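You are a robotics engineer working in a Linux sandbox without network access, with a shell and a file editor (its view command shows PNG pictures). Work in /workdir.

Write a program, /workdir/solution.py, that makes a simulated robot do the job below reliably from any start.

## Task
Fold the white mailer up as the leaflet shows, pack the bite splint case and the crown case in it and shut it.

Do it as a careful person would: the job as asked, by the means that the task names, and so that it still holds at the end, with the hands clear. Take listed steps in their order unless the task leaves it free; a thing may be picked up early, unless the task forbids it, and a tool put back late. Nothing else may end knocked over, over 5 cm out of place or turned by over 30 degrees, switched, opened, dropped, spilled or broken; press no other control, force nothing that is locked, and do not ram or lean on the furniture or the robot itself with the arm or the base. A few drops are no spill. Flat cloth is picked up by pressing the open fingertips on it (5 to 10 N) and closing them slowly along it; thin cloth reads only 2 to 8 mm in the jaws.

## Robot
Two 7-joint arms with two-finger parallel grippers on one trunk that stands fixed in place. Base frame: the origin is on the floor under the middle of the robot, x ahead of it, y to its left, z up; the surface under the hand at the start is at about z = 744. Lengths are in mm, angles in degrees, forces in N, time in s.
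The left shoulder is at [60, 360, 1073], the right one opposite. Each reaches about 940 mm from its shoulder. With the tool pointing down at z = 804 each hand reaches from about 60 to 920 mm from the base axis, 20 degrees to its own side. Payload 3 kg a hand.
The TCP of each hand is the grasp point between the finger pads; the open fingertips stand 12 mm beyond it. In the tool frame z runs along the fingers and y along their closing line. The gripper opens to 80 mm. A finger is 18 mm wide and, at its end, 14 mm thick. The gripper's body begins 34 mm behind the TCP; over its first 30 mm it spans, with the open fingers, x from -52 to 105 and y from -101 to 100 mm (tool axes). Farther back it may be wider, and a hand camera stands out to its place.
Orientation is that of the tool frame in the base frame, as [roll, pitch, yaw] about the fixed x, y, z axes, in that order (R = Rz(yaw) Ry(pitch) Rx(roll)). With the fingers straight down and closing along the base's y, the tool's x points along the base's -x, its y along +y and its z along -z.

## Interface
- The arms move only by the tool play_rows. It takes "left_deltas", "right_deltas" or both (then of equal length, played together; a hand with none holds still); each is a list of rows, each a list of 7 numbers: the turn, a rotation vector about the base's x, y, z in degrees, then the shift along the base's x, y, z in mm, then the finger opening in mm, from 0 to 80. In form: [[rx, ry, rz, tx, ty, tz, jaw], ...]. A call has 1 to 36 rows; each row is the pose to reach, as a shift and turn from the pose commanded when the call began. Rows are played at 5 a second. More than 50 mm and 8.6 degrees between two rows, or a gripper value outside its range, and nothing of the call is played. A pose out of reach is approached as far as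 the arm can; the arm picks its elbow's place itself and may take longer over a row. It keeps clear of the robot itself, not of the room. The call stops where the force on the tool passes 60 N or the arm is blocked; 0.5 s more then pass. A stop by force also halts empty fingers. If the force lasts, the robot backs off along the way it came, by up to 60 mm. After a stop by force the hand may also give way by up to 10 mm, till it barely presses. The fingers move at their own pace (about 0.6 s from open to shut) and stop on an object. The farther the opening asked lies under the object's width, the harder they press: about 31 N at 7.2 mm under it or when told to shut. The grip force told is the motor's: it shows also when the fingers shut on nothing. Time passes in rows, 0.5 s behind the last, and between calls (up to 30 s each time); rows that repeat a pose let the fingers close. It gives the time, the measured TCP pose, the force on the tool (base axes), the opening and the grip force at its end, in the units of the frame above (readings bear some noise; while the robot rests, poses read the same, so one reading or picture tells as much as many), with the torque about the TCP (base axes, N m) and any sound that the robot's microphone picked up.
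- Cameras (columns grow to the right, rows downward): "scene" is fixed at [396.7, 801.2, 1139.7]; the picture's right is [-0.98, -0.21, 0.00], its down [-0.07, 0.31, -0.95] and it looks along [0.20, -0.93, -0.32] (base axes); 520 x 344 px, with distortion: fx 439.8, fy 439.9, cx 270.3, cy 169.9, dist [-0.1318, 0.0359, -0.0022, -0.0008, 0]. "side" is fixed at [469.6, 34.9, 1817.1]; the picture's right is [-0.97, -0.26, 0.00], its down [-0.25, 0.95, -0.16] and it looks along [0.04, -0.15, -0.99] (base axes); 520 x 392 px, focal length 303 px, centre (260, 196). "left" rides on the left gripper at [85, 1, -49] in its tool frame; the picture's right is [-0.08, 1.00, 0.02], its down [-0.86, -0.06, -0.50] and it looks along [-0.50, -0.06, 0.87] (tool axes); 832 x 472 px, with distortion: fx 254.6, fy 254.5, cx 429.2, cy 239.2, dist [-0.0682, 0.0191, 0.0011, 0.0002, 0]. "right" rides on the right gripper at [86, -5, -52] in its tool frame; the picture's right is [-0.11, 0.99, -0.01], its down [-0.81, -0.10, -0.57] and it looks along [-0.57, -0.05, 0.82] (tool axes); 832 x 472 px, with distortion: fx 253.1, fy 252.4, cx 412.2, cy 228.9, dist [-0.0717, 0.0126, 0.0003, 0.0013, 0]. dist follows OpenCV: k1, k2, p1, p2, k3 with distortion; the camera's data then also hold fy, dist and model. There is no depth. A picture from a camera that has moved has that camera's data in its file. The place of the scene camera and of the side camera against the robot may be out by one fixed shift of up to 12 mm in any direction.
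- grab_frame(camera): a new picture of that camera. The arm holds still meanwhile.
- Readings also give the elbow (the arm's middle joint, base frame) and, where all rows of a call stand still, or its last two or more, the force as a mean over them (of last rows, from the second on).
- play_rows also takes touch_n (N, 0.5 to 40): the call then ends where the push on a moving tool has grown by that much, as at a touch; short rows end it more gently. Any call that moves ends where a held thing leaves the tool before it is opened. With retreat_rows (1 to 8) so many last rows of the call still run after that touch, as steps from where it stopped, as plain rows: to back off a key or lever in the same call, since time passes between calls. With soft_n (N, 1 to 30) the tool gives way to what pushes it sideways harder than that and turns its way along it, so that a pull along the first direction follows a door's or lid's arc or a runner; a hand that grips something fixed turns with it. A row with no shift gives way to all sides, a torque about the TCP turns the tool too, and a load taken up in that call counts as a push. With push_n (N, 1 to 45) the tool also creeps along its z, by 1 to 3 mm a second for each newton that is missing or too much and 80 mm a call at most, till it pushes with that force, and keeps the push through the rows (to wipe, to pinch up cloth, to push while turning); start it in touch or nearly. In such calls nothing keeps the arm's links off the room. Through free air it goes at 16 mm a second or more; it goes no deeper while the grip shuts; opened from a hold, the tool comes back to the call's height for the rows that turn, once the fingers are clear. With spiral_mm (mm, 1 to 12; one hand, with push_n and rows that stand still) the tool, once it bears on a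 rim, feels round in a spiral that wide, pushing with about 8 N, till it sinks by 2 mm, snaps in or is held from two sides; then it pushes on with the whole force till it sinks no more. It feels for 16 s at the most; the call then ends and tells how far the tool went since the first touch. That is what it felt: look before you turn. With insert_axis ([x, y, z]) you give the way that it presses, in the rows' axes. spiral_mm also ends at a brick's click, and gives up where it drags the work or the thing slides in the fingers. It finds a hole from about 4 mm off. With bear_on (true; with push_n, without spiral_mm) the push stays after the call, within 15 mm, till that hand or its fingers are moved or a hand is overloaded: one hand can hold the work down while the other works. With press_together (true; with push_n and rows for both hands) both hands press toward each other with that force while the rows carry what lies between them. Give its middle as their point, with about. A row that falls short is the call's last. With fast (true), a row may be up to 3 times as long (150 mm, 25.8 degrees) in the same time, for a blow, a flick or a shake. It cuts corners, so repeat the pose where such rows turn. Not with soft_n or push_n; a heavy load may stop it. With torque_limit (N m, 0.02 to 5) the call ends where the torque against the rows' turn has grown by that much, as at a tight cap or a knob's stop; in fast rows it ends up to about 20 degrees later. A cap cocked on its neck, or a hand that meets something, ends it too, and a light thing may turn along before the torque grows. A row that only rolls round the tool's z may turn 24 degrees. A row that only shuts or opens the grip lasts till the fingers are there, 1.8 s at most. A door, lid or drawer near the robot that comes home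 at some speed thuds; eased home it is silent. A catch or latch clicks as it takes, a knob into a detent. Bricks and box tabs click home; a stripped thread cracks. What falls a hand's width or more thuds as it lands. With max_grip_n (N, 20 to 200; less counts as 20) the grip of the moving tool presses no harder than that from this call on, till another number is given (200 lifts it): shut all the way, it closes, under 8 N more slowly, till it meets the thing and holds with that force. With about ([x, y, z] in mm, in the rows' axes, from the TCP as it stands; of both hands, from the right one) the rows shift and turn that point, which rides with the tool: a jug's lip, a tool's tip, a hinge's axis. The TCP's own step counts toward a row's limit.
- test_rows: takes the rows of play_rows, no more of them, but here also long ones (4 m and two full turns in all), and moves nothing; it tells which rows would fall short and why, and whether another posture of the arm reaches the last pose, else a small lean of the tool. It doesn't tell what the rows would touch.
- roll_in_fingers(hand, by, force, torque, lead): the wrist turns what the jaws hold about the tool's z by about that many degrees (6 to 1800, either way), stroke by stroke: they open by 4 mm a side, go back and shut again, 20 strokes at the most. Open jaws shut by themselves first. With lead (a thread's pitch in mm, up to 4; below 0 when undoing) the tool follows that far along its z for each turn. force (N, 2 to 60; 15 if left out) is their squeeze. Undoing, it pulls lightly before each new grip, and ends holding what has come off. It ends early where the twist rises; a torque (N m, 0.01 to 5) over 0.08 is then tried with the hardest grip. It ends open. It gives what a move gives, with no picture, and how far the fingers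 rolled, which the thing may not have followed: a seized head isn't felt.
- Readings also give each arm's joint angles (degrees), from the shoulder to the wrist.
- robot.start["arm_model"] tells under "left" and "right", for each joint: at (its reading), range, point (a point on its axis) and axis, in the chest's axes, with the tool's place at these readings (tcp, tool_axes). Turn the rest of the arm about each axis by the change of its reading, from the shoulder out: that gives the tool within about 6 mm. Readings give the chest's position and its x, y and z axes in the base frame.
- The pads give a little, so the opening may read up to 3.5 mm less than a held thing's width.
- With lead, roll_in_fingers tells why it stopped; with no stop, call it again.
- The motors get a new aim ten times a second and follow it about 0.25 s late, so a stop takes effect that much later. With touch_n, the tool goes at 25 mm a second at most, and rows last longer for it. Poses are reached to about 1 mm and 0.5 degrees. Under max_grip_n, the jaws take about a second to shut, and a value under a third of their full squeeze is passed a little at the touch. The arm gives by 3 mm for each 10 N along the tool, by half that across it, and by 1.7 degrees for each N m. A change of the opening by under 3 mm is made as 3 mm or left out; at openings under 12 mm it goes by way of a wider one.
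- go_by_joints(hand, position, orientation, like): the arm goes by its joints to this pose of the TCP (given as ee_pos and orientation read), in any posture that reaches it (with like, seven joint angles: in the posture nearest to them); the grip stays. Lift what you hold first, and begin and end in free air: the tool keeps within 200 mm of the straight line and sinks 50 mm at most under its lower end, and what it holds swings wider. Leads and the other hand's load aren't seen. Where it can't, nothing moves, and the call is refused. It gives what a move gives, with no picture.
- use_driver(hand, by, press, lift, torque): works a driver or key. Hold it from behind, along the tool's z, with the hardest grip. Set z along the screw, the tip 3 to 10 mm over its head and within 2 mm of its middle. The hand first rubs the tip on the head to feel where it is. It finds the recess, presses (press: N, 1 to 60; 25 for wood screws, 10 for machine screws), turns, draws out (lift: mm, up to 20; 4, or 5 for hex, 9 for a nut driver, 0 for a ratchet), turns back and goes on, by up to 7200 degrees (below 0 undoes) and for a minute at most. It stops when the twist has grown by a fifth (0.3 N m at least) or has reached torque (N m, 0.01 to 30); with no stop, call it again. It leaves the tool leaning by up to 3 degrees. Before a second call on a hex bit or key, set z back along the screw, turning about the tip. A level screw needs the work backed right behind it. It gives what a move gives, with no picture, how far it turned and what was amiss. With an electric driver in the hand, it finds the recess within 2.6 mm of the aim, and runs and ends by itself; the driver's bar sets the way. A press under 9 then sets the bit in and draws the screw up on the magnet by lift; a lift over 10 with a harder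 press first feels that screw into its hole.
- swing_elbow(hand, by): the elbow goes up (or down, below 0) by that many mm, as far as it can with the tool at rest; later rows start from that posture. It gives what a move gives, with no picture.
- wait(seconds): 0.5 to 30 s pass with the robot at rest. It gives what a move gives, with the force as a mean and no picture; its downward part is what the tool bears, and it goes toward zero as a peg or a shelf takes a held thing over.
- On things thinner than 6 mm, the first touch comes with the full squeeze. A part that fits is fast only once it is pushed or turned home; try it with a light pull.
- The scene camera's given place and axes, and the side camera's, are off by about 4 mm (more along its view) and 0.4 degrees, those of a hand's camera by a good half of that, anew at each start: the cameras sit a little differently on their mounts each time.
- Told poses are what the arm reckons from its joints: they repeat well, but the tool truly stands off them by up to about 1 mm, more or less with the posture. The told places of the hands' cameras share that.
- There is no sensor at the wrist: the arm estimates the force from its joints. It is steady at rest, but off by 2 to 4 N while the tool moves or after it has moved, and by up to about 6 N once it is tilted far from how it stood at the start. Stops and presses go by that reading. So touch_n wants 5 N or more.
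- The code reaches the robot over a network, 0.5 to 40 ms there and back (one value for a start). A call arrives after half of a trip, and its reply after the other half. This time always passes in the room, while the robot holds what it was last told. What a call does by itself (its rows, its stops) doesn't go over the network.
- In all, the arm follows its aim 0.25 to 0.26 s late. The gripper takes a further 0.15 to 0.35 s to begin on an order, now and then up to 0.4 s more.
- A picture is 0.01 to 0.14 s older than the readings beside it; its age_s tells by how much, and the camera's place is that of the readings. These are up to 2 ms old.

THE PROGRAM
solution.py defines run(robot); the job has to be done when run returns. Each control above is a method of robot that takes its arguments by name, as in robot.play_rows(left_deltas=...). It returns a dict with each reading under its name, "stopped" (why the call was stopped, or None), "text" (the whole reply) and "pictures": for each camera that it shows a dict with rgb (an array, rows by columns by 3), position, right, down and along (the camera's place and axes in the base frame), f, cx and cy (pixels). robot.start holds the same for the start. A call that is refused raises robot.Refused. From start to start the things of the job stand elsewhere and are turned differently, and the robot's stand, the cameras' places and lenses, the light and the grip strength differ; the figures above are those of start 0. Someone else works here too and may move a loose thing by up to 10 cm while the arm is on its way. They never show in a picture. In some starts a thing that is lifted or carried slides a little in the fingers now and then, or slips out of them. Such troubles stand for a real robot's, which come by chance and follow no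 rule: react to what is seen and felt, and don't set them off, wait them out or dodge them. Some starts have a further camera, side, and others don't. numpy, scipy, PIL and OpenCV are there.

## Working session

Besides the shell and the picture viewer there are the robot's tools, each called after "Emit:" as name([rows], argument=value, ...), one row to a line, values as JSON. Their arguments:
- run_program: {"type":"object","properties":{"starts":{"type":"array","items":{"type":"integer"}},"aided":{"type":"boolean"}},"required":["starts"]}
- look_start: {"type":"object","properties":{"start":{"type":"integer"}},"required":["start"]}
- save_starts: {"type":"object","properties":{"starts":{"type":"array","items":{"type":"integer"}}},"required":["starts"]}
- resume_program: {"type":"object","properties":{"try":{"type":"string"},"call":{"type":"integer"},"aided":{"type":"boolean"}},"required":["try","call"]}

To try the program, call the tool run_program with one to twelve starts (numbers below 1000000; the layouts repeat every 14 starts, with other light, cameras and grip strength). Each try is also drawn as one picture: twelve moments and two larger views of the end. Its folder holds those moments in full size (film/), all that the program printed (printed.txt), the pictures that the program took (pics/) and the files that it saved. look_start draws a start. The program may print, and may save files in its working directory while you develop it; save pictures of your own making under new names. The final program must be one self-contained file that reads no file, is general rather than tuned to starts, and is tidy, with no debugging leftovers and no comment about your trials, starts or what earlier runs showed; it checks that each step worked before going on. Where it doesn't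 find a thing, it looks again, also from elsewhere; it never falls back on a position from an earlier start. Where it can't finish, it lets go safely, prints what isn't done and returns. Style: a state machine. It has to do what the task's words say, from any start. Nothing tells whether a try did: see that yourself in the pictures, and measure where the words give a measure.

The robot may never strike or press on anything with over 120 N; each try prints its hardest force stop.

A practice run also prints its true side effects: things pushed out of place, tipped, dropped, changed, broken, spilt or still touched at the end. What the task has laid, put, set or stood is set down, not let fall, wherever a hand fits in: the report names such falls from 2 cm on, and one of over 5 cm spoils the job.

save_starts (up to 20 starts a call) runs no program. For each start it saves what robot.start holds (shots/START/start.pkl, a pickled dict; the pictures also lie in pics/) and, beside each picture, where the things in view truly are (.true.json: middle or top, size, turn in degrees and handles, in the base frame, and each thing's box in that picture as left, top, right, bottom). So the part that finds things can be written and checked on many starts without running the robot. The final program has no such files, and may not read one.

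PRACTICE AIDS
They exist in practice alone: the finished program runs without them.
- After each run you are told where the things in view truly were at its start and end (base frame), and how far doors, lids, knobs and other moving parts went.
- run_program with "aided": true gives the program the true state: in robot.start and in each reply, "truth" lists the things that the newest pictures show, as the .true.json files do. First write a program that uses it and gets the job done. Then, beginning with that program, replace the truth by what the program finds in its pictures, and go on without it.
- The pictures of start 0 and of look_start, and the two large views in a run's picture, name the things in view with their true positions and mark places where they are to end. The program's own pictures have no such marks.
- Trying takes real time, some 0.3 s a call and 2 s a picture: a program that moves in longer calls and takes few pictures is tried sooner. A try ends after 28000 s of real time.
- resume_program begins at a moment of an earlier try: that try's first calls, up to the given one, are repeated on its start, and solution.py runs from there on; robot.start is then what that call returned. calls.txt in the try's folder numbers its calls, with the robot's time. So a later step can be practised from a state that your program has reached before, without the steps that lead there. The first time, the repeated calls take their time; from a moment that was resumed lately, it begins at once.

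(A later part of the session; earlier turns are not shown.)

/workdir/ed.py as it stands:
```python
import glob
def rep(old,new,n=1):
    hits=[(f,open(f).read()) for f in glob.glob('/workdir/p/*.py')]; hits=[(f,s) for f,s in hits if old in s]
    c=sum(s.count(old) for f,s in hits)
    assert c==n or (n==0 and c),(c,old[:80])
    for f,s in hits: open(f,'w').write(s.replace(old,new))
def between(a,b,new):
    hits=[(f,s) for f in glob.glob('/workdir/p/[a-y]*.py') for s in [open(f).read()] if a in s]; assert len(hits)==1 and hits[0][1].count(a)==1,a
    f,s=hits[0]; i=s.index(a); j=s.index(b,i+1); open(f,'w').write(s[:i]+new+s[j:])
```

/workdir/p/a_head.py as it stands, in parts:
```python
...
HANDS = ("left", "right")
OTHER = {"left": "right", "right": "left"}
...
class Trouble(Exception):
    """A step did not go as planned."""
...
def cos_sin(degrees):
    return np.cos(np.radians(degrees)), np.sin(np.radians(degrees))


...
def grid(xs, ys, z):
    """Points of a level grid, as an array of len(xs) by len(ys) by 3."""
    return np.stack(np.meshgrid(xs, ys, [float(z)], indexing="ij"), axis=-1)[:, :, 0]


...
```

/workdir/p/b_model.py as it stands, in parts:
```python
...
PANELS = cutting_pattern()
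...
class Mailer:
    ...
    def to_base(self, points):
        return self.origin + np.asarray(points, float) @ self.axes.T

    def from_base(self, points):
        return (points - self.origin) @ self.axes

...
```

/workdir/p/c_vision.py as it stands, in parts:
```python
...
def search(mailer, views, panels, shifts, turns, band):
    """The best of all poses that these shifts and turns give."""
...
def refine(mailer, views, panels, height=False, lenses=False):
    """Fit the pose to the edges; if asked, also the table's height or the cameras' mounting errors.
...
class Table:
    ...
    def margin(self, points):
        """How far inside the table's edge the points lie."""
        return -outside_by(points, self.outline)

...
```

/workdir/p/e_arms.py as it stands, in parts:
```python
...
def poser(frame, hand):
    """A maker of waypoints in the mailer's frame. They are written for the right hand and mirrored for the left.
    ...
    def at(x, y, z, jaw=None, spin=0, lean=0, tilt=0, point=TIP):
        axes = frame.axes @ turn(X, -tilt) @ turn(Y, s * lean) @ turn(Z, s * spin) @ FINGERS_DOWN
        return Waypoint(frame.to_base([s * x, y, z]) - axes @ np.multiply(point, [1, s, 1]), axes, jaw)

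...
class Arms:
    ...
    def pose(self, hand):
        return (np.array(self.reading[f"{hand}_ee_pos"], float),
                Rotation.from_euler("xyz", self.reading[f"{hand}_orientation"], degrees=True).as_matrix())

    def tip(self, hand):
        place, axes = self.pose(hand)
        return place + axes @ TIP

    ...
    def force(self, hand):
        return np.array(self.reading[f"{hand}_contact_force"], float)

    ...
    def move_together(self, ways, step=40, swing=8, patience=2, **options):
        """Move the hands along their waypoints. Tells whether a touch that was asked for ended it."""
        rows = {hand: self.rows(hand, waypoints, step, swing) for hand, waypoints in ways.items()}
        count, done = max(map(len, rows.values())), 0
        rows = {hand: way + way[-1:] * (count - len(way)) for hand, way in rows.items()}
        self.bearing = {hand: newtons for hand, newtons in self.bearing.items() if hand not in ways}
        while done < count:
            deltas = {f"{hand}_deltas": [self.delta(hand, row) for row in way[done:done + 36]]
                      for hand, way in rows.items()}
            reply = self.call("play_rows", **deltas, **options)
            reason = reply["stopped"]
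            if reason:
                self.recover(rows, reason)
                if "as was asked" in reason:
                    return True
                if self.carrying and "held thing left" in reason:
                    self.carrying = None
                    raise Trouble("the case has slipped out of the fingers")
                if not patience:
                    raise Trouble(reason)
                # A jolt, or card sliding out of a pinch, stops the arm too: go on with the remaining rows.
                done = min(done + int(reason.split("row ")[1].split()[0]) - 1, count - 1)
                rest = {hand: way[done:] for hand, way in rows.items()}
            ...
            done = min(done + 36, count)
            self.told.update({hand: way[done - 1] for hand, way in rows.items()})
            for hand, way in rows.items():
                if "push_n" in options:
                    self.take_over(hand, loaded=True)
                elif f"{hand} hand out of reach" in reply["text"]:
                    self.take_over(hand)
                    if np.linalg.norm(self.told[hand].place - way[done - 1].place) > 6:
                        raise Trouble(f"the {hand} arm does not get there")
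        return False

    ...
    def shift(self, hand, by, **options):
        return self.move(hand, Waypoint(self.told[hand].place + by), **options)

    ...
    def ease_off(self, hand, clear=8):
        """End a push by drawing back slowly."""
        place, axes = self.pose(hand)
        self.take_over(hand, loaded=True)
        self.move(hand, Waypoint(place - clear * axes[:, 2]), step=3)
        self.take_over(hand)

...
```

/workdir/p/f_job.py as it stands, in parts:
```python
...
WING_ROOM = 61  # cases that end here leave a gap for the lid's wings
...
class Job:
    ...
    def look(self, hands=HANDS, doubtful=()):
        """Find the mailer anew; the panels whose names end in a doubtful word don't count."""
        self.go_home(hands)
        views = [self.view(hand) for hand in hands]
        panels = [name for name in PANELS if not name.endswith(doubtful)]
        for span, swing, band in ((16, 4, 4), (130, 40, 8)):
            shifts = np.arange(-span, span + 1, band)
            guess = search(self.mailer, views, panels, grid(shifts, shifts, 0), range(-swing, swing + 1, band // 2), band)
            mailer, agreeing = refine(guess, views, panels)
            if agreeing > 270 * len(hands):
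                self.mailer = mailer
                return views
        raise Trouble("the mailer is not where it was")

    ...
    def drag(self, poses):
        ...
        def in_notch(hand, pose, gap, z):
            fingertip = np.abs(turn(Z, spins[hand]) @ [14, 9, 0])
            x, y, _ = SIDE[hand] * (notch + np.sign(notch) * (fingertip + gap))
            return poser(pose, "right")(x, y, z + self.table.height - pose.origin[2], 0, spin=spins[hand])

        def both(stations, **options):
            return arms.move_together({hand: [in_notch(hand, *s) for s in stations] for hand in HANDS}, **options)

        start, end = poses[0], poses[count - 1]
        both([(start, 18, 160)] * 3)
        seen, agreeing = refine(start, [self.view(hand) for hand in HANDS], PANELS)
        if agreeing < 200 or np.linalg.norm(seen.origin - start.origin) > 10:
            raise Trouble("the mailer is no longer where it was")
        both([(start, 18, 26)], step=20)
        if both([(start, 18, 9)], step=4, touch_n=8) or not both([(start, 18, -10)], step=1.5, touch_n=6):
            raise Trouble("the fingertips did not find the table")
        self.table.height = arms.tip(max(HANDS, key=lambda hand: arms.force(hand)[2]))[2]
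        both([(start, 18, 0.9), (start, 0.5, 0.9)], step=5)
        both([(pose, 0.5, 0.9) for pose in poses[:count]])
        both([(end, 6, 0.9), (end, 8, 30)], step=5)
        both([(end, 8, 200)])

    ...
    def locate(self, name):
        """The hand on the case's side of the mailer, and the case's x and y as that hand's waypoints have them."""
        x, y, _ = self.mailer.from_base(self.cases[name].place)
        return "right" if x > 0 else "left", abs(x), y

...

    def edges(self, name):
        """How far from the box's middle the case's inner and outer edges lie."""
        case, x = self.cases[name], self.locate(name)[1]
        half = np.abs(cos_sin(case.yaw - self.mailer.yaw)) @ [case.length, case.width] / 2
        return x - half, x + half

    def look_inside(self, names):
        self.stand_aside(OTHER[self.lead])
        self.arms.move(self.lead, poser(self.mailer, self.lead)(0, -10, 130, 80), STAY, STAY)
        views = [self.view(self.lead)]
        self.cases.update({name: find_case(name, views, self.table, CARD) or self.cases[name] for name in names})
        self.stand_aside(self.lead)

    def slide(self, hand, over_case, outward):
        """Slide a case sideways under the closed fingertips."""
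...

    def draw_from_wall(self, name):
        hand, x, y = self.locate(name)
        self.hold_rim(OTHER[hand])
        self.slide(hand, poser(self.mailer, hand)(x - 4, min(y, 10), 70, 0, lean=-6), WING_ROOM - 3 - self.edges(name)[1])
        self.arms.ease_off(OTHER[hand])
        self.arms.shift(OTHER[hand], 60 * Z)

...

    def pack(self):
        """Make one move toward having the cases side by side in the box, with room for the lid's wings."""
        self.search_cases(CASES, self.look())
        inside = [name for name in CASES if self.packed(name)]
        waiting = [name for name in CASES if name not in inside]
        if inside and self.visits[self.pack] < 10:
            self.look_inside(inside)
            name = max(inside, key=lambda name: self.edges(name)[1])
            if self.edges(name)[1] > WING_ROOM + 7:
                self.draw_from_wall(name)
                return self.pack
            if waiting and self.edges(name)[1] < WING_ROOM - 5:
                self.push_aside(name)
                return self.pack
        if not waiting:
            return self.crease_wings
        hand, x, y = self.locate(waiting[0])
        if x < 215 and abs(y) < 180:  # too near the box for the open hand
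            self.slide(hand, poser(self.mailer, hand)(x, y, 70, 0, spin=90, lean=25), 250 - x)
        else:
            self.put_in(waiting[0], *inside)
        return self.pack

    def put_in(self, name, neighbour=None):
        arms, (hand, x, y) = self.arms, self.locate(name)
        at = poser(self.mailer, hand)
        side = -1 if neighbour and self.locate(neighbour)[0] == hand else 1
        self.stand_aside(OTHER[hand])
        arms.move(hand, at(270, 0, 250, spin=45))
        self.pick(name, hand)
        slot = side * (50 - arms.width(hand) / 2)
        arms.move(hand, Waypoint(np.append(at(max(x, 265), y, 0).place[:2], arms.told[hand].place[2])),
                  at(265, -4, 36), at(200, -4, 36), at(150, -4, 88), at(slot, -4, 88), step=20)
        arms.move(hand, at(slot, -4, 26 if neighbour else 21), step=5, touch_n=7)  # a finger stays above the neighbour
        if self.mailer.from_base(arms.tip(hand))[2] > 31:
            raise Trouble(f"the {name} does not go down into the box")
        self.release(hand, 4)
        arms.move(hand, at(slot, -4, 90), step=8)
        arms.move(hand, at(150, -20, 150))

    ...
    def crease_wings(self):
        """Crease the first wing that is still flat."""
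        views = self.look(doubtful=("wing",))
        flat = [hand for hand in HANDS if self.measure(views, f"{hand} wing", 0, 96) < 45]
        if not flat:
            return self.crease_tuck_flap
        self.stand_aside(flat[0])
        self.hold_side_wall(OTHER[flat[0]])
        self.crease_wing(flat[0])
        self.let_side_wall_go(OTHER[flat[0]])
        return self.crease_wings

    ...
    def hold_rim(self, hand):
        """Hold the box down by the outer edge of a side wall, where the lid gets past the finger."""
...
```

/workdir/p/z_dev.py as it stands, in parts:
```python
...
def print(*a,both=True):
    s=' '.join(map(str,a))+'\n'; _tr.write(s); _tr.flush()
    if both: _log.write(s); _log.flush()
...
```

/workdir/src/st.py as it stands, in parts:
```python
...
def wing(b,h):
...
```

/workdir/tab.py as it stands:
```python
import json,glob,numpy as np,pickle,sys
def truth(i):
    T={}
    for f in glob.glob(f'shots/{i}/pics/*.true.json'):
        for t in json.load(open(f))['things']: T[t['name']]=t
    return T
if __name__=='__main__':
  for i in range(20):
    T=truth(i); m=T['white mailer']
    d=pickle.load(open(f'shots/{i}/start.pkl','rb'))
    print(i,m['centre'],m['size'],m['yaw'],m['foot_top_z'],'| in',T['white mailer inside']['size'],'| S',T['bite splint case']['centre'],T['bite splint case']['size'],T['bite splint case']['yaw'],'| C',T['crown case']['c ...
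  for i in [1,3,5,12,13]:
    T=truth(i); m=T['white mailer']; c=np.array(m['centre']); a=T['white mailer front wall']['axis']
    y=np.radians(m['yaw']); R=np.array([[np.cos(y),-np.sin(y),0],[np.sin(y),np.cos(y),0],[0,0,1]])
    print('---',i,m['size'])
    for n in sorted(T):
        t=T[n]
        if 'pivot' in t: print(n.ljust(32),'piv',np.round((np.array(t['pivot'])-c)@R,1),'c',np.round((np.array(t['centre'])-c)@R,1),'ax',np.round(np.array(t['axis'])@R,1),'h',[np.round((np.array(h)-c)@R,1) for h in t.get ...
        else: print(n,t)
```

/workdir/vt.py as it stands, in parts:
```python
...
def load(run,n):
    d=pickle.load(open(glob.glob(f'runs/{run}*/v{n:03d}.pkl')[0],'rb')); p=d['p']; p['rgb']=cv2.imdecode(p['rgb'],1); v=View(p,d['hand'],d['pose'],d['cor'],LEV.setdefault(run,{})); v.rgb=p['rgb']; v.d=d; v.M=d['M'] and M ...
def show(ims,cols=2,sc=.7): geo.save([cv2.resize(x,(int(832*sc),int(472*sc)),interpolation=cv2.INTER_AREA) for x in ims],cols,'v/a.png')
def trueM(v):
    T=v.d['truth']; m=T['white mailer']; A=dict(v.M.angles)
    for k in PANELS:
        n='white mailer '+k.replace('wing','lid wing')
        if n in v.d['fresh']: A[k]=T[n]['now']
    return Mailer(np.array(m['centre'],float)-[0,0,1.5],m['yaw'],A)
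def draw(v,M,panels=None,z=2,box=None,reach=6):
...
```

```bash
cd /workdir && cat > /tmp/a.py <<'E'
from vt import *
v=load('065_start43',529); P=[n for n in PANELS if not n.endswith('tuck flap')]
M=v.M; T=trueM(v)
sh=np.arange(-16,17,4); g=search(M,[v],P,grid(sh,sh,0),range(-4,5,2),4)
print('guess',T.from_base(g.origin),g.yaw-T.yaw)
a,La=refine(M,[v],P); b,Lb=refine(g,[v],P)
print(T.from_base(a.origin),a.yaw-T.yaw,La,T.from_base(b.origin),b.yaw-T.yaw,Lb,M.angles)
show([draw(v,a,P),draw(v,b,P)])
E
python /tmp/a.py
```

```text
guess [18.7 -1.7  0.7] 3.6497665451265817
[1.  0.8 0.7] 0.11623237239470541 765 [14.5  1.6  0.7] 1.8945234719584505 300 {'left front ear': 90, 'right front ear': 90, 'left back ear': 90, 'right back ear': 90, 'front wall': 90, 'back wall': 90, 'right outer wall': 90, 'right wall top': 90, 'right inner wall': 90, 'left outer wall': 90, 'left wall top': 90, 'left inner wall': 90, 'left wing': 75.0, 'right wing': 75.0, 'tuck flap': 47}
```

View /workdir/v/a.png

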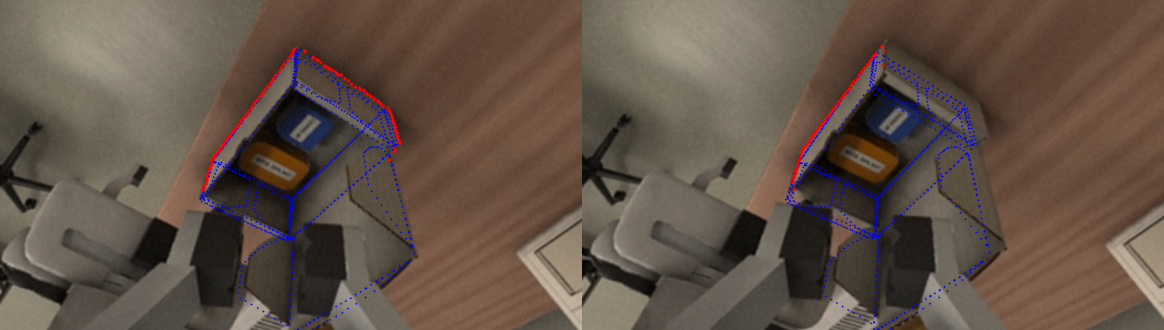

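```bash
cd /workdir && cat > /tmp/e.py <<'E'
from ed import *
rep('''            mailer, agreeing = refine(guess, views, panels)
''','''            mailer, agreeing = max((refine(pose, views, panels) for pose in (self.mailer, guess)), key=lambda fit: fit[1])
''')
rep('''        """Move the hands along their waypoints. Tells whether a touch that was asked for ended it."""''',
    '''        """Move the hands along their waypoints. Where a touch that was asked for ends it, gives the hand that felt it."""''')
rep('''                if "as was asked" in reason:
                    return True''','''                if "as was asked" in reason:
                    return "left" if "left hand" in reason else "right"''')
rep('''                        raise Trouble(f"the {hand} arm does not get there")
        return False''','''                        raise Trouble(f"the {hand} arm does not get there")
        return None''')
rep('''        if both([(start, 18, 9)], step=4, touch_n=8) or not both([(start, 18, -10)], step=1.5, touch_n=6):
            raise Trouble("the fingertips did not find the table")
        self.table.height = arms.tip(max(HANDS, key=lambda hand: arms.force(hand)[2]))[2]
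''','''        feeler = not both([(start, 18, 9)], step=4, touch_n=8) and both([(start, 18, -10)], step=1.5, touch_n=6)
        if not feeler:
            raise Trouble("the fingertips did not find the table")
        self.table.height = arms.tip(feeler)[2]
''')
rep('''            return poser(pose, "right")(x, y, z + self.table.height - pose.origin[2], 0, spin=spins[hand])''',
'''            z += np.interp(self.table.margin(pose.to_base([x, y, 0])), [25, 45], [0.8, 0])  # clear of the table's edge
            return poser(pose, "right")(x, y, z + self.table.height - pose.origin[2], 0, spin=spins[hand])''')
between('''    def draw_from_wall(self, name):''','''    def pack(self):''','''    def slide_inside(self, name):
        """Slide a packed case to where it leaves room for its neighbour and for the lid's wing."""
        (hand, x, y), outward = self.locate(name), WING_ROOM - self.outer_edge(name)
        self.hold_rim(OTHER[hand])
        self.slide(hand, poser(self.mailer, hand)(max(x - 4, 34), min(y, 10), 70, 0, lean=-6), outward + 2 * np.sign(outward))
        self.arms.ease_off(OTHER[hand])
        self.arms.shift(OTHER[hand], 60 * Z)

''')
between('''    def edges(self, name):''','''    def look_inside(self, names):''','''    def outer_edge(self, name):
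        """How far from the box's middle the case ends."""
        case = self.cases[name]
        return self.locate(name)[1] + np.abs(cos_sin(case.yaw - self.mailer.yaw)) @ [case.length, case.width] / 2

''')
between('''            name = max(inside, key=lambda name: self.edges(name)[1])''','''        if not waiting:''','''            name = max(inside, key=self.outer_edge)
            if self.outer_edge(name) > WING_ROOM + 7 or waiting and self.outer_edge(name) < WING_ROOM - 5:
                self.slide_inside(name)
                return self.pack
''')
rep('''at(150, -4, 88), at(slot, -4, 88), step=20)''','''at(150, -4, 88), at(slot, -4, 88), at(slot, -4, 42), step=20)''')
rep('''        if not flat:
            return self.crease_tuck_flap''','''        if not flat:
            self.mailer.angles.update({f"{hand} wing": 93 for hand in HANDS})
            return self.crease_tuck_flap''')
E
python /tmp/e.py && ./mk && ./ts 305 318 065_start47 && ./ts 405 419 065_start43; ./ts 244 256 065_start46
```

```text
305 pick:844 |r 452.6,81.5,31.0 F -1,1,1 w79.8 |  @0.8,0.7,-0.5 y-0.3
306 pick:845 |r 452.6,81.5,9.2 F -2,-0,2 w79.8 |  @0.8,0.7,-0.5 y-0.3
307 pick:847 |r 452.7,81.5,9.1 F -2,-0,2 w48.5 |  @0.8,0.7,-0.5 y-0.3
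308 pick:851 |r 452.5,81.2,37.8 F -2,0,-2 w48.5 |  @0.8,0.7,-0.5 y-0.3
309 put_in:1276 |r 25.6,-4.4,87.8 F -1,0,-0 w48.2 | Rt=87 Ri=92 @0.8,0.7,-0.5 y-0.3
NOTE 310 put_in:1278 stopped in row 6 (right hand): the held thing left the tool
310 put_in:1278 |r 26.3,-4.2,60.4 F -0,-2,1 w38.5 | Rt=87 Ri=92 @0.8,0.7,-0.5 y-0.3
pack: the case has slipped out of the fingers
311 withdraw:807 |l -269.6,-20.7,219.6 F 0,2,-2 w0.0 | Rt=87 Ri=92 @0.8,0.7,-0.5 y-0.3
312 withdraw:810 |l -270.1,-20.2,309.8 F -1,2,-2 w0.0 | Rt=87 Ri=92 @0.8,0.7,-0.5 y-0.3
313 withdraw:811 |l -270.1,-20.1,254.9 F 1,1,-1 w0.0 | Rt=87 Ri=92 @0.8,0.7,-0.5 y-0.3
314 withdraw:807 |r 26.2,-4.3,60.7 F -1,-2,1 w0.0 | Rt=87 Ri=92 @0.8,0.7,-0.5 y-0.3
315 withdraw:810 |r 25.9,-4.5,151.1 F -3,-1,-2 w0.0 | Rt=87 Ri=92 @0.8,0.7,-0.5 y-0.3
316 withdraw:811 |r 26.3,-4.2,254.3 F -2,0,-1 w0.0 | Rt=87 Ri=92 @0.8,0.7,-0.5 y-0.3
== pack call 316 t739
405 pick:835 |l -450.3,-4.8,44.7 F 1,1,2 w80.0 |  @-0.4,-1.0,-0.7 y0.5
case crown err 1.2,1.5 y0 -1.0,-2.5
407 pick:844 |l -450.5,-5.0,31.4 F 1,1,0 w80.0 |  @-0.4,-1.0,-0.7 y0.5
408 pick:845 |l -449.7,-5.3,9.6 F 2,0,1 w80.0 |  @-0.4,-1.0,-0.7 y0.5
409 pick:847 |l -449.6,-5.4,9.3 F 1,0,1 w46.2 |  @-0.4,-1.0,-0.7 y0.5
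410 pick:851 |l -450.6,-5.6,37.2 F 1,-1,-1 w46.2 |  @-0.4,-1.0,-0.7 y0.5
NOTE 411 put_in:1276 stopped in row 6 (left hand): the held thing left the tool
411 put_in:1276 |l -364.4,-4.7,37.3 F -0,1,1 w0.0 |  @-0.4,-1.0,-0.7 y0.5
pack: the case has slipped out of the fingers
412 withdraw:807 |l -364.3,-4.7,37.3 F -0,1,1 w0.0 |  @-0.4,-1.0,-0.7 y0.5
413 withdraw:810 |l -363.7,-4.5,127.7 F 1,-0,-0 w0.0 |  @-0.4,-1.0,-0.7 y0.5
414 withdraw:811 |l -363.6,-4.8,264.5 F 0,-0,-1 w0.0 |  @-0.4,-1.0,-0.7 y0.5
415 withdraw:807 |r 270.1,-19.5,220.1 F -0,0,-1 w80.0 |  @-0.4,-1.0,-0.7 y0.5
416 withdraw:809 |r 270.1,-19.5,220.1 F -0,0,-1 w80.0 |  @-0.4,-1.0,-0.7 y0.5
417 withdraw:810 |r 269.7,-19.8,310.3 F -0,-0,-1 w80.0 |  @-0.4,-1.0,-0.7 y0.5
418 withdraw:811 |r 269.6,-19.7,264.7 F 0,1,-0 w80.0 |  @-0.4,-1.0,-0.7 y0.5
== pack call 418 t909
look 421 moved -0.2,-0.0 0.0 L 1785 @-0.2,-0.9,-0.7 y0.4 
case bite  err 4.4,-3.6 y2 0.6,2.6
case crown err 1.1,0.5 y1 -2.7,-4.3
244 press_tabs_home:1186 |l -82.7,-2.7,21.7 F -3,-10,36 w12.2 |r 136.4,1.9,4.9 F 1,-2,34 w0.0 | B=88 RBe=97 Lt=70 Li=107 @1.5,1.6,-0.8 y-0.3
245 press_tabs_home:1186 |l -82.7,-2.6,21.7 F -1,-8,29 w12.2 |r 136.3,2.0,4.8 F 1,-1,34 w0.0 | B=88 RBe=97 Lt=70 Li=107 @1.5,1.6,-0.8 y-0.3
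246 press_tabs_home:1186 |l -82.4,-2.5,21.7 F -2,-8,28 w15.1 |r 136.3,2.1,4.9 F 1,-1,34 w0.0 | B=88 RBe=97 Lt=70 Li=106 @1.5,1.6,-0.8 y-0.3
247 press_tabs_home:1186 |l -82.2,-2.3,21.6 F -4,-13,40 w15.1 |r 136.4,2.1,4.9 F 1,-1,33 w0.0 | B=88 RBe=97 Lt=70 Li=106 @1.5,1.6,-0.8 y-0.3
248 press_tabs_home:1186 |l -82.0,-2.3,21.8 F -5,-14,45 w15.1 |r 136.4,2.1,4.9 F 1,-0,33 w0.0 | B=88 RBe=97 Lt=71 Li=106 @1.5,1.6,-0.8 y-0.3
249 press_tabs_home:1186 |l -83.8,-2.3,21.8 F -5,-6,29 w9.0 |r 136.3,2.1,4.8 F 2,-1,34 w0.0 | B=88 RBe=97 Lt=70 Li=111 @1.5,1.6,-0.8 y-0.3
250 press_tabs_home:1186 |l -83.2,-2.1,21.8 F -6,-9,31 w15.1 |r 136.4,2.2,4.9 F 1,-1,34 w0.0 | B=88 RBe=97 Lt=70 Li=109 @1.5,1.6,-0.8 y-0.3
251 press_tabs_home:1186 |l -83.7,-2.0,21.8 F -8,-11,39 w9.0 |r 136.4,2.2,4.9 F 1,-1,33 w0.0 | B=88 RBe=97 Lt=70 Li=110 @1.5,1.6,-0.8 y-0.3
252 press_tabs_home:1186 |l -83.4,-1.7,21.5 F -5,-11,37 w15.1 |r 136.4,2.2,4.9 F 1,-1,34 w0.0 | B=88 RBe=97 Lt=72 Li=107 @1.5,1.6,-0.8 y-0.3
253 press_tabs_home:1186 |l -83.4,-1.7,21.5 F -6,-11,44 w9.4 |r 136.5,2.2,4.9 F 1,-0,33 w0.0 | B=88 RBe=97 Lt=73 Li=107 @1.5,1.6,-0.8 y-0.3
NOTE 254 press_tabs_home:1186 heard: click, click
NOTE 254 press_tabs_home:1186 stopped in row 2 (left hand): the force on the tool passed its limit at 92 N
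254 press_tabs_home:1186 |l -81.7,-0.4,19.7 F 2,-1,6 w15.1 | RBe=98 Lt=93 Li=86 @1.5,2.6,-0.8 y-0.3
255 press_tabs_home:1186 |r 132.5,4.8,2.7 F 5,-9,35 w0.0 | RBe=100 Lt=93 Li=86 @1.5,2.6,-0.8 y-0.3
256 press_tabs_home:1186 |l -80.7,-0.4,19.5 F -4,-14,43 w15.1 |r 132.5,4.8,2.7 F 4,-7,33 w0.0 | RBe=100 Lt=93 Li=86 @1.5,2.6,-0.8 y-0.3
```

```bash
cd /workdir && cat > /tmp/e.py <<'E'
from ed import *
rep('''at(150, -4, 88), at(slot, -4, 88), at(slot, -4, 42), step=20)''','''at(150, -4, 88), at(slot, -4, 86), at(slot, -4, 47))''')
E
python /tmp/e.py && ./mk; grep -h "passed its limit" runs/0[45-6]*/log.txt | sed -E 's/.*NOTE [0-9]+ ([a-z_]+):.*limit at ([0-9]+) N.*/\1 \2/' | sort | awk '{a[$1]=a[$1]" "$2} END{for(k in a) print k, a[k]}'; for f in $(grep -l "press_tabs_home.*passed its limit" runs/0[56]*/trace.txt); do echo $f; grep -B3 "press_tabs_home.*passed its limit" $f | grep -v NOTE | tail -1 | sed -E 's/ e[0-9-]+,[0-9]+ j[0-9-]+,[0-9-]+//g' | cut -c1-150;  grep "press_tabs_home.*passed its limit" $f | cut -c1-110; done
```

```text
roll_over  60 60 60 79
roll  first first second
press_tabs_home  60 60 60 60 65 68 68 69 79 91 92
crease_ear  60
drag  60 60 60 60 71 71 72 72 73 76 79 81 88
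raise  front front front front
crease  ears:
roll_side  60
withdraw  69
rolling  the the
crank  60 63 65 67
while  lifting
arrange:  stopped stopped stopped stopped
runs/050_start3/trace.txt
  256 roll_over:1136 |l -79.6,-3.7,30.2 F 10,-1,7 w12.4 |r 137.3,3.2,5.7 F -2,-3,35 w0.0 | B=83 RFe=101 RBe=102 Lt=70 Li=105 @4.6,4.1,0.4 y0.4
  NOTE 257 press_tabs_home:1143 stopped in row 1 (right hand): the force on the tool passed its limit at 60 N 
runs/054_start1/trace.txt
  315 press_tabs_home:1167 |l -138.1,1.6,4.8 F -2,-1,34 w0.0 |r 84.4,-1.1,21.2 F 3,-11,47 w9.2 | LFe=95 LBe=96 Rt=74 Ri=106 @-0.7,0.7,-1.1 y-0.1
  NOTE 316 press_tabs_home:1167 stopped in row 3 (right hand): the force on the tool passed its limit at 91 N 
runs/055_start1/trace.txt
  316 press_tabs_home:1174 |l -85.2,-1.8,21.7 F -5,-12,37 w9.2 |r 81.1,-13.5,66.6 F 0,-3,25 w0.0 | Lt=72 Li=108 Rt=94 Ri=86 @-0.6,1.9,-0.9 y0.3
  NOTE 317 press_tabs_home:1174 stopped in row 1 (left hand): the force on the tool passed its limit at 60 N (
runs/060_start12/trace.txt
  290 press_tabs_home:1177 |l -137.2,3.0,5.4 F 1,-4,35 w0.0 |r 84.0,-1.2,21.0 F 5,-9,38 w9.3 | B=86 LFe=94 LBe=96 Rt=75 Ri=105 @-0.8,1.2,-0.5 y-0.1
  NOTE 291 press_tabs_home:1177 stopped in row 2 (right hand): the force on the tool passed its limit at 68 N 
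runs/060_start13/trace.txt
  272 press_tabs_home:1177 |l -136.5,2.8,4.7 F 2,-3,35 w0.0 |r 83.5,-1.4,21.2 F 5,-8,37 w9.1 | B=86 LFe=97 LBe=97 Rt=73 Ri=107 @-1.9,2.0,-0.5 y-0.4
  NOTE 273 press_tabs_home:1177 stopped in row 2 (right hand): the force on the tool passed its limit at 68 N 
runs/060_start8/trace.txt
  261 roll_over:1160 |l -135.7,2.9,5.0 F -1,-2,36 w0.0 |r 81.5,-4.4,28.3 F -7,1,6 w12.2 | LFe=98 LBe=100 Rt=70 Ri=105 @-2.5,0.9,-0.3 y-0.0
  NOTE 262 press_tabs_home:1171 stopped in row 2 (left hand): the force on the tool passed its limit at 65 N (
runs/062_start3/trace.txt
  243 roll_over:1163 |l -81.0,-3.4,29.2 F 6,-0,4 w14.5 |r 137.8,2.8,5.3 F -0,-2,35 w0.0 | RFe=96 RBe=96 Lt=74 Li=98 @2.4,2.9,0.5 y-0.2
  NOTE 244 press_tabs_home:1174 stopped in row 3 (right hand): the force on the tool passed its limit at 79 N 
runs/065_start46/trace.txt
  253 press_tabs_home:1186 |l -83.4,-1.7,21.5 F -6,-11,44 w9.4 |r 136.5,2.2,4.9 F 1,-0,33 w0.0 | B=88 RFe=96 RBe=97 Lt=73 Li=107 @1.5,1.6,-0.8 y-0.3
  NOTE 254 press_tabs_home:1186 stopped in row 2 (left hand): the force on the tool passed its limit at 92 N (
runs/065_start47/trace.txt
  276 press_tabs_home:1186 |l -82.4,-13.5,66.0 F -1,4,24 w0.0 |r 83.2,-1.7,22.1 F 4,-12,45 w14.5 | Rt=70 Ri=107 @0.1,2.1,-0.5 y0.3
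  NOTE 277 press_tabs_home:1186 stopped in row 1 (right hand): the force on the tool passed its limit at 60 N 
```

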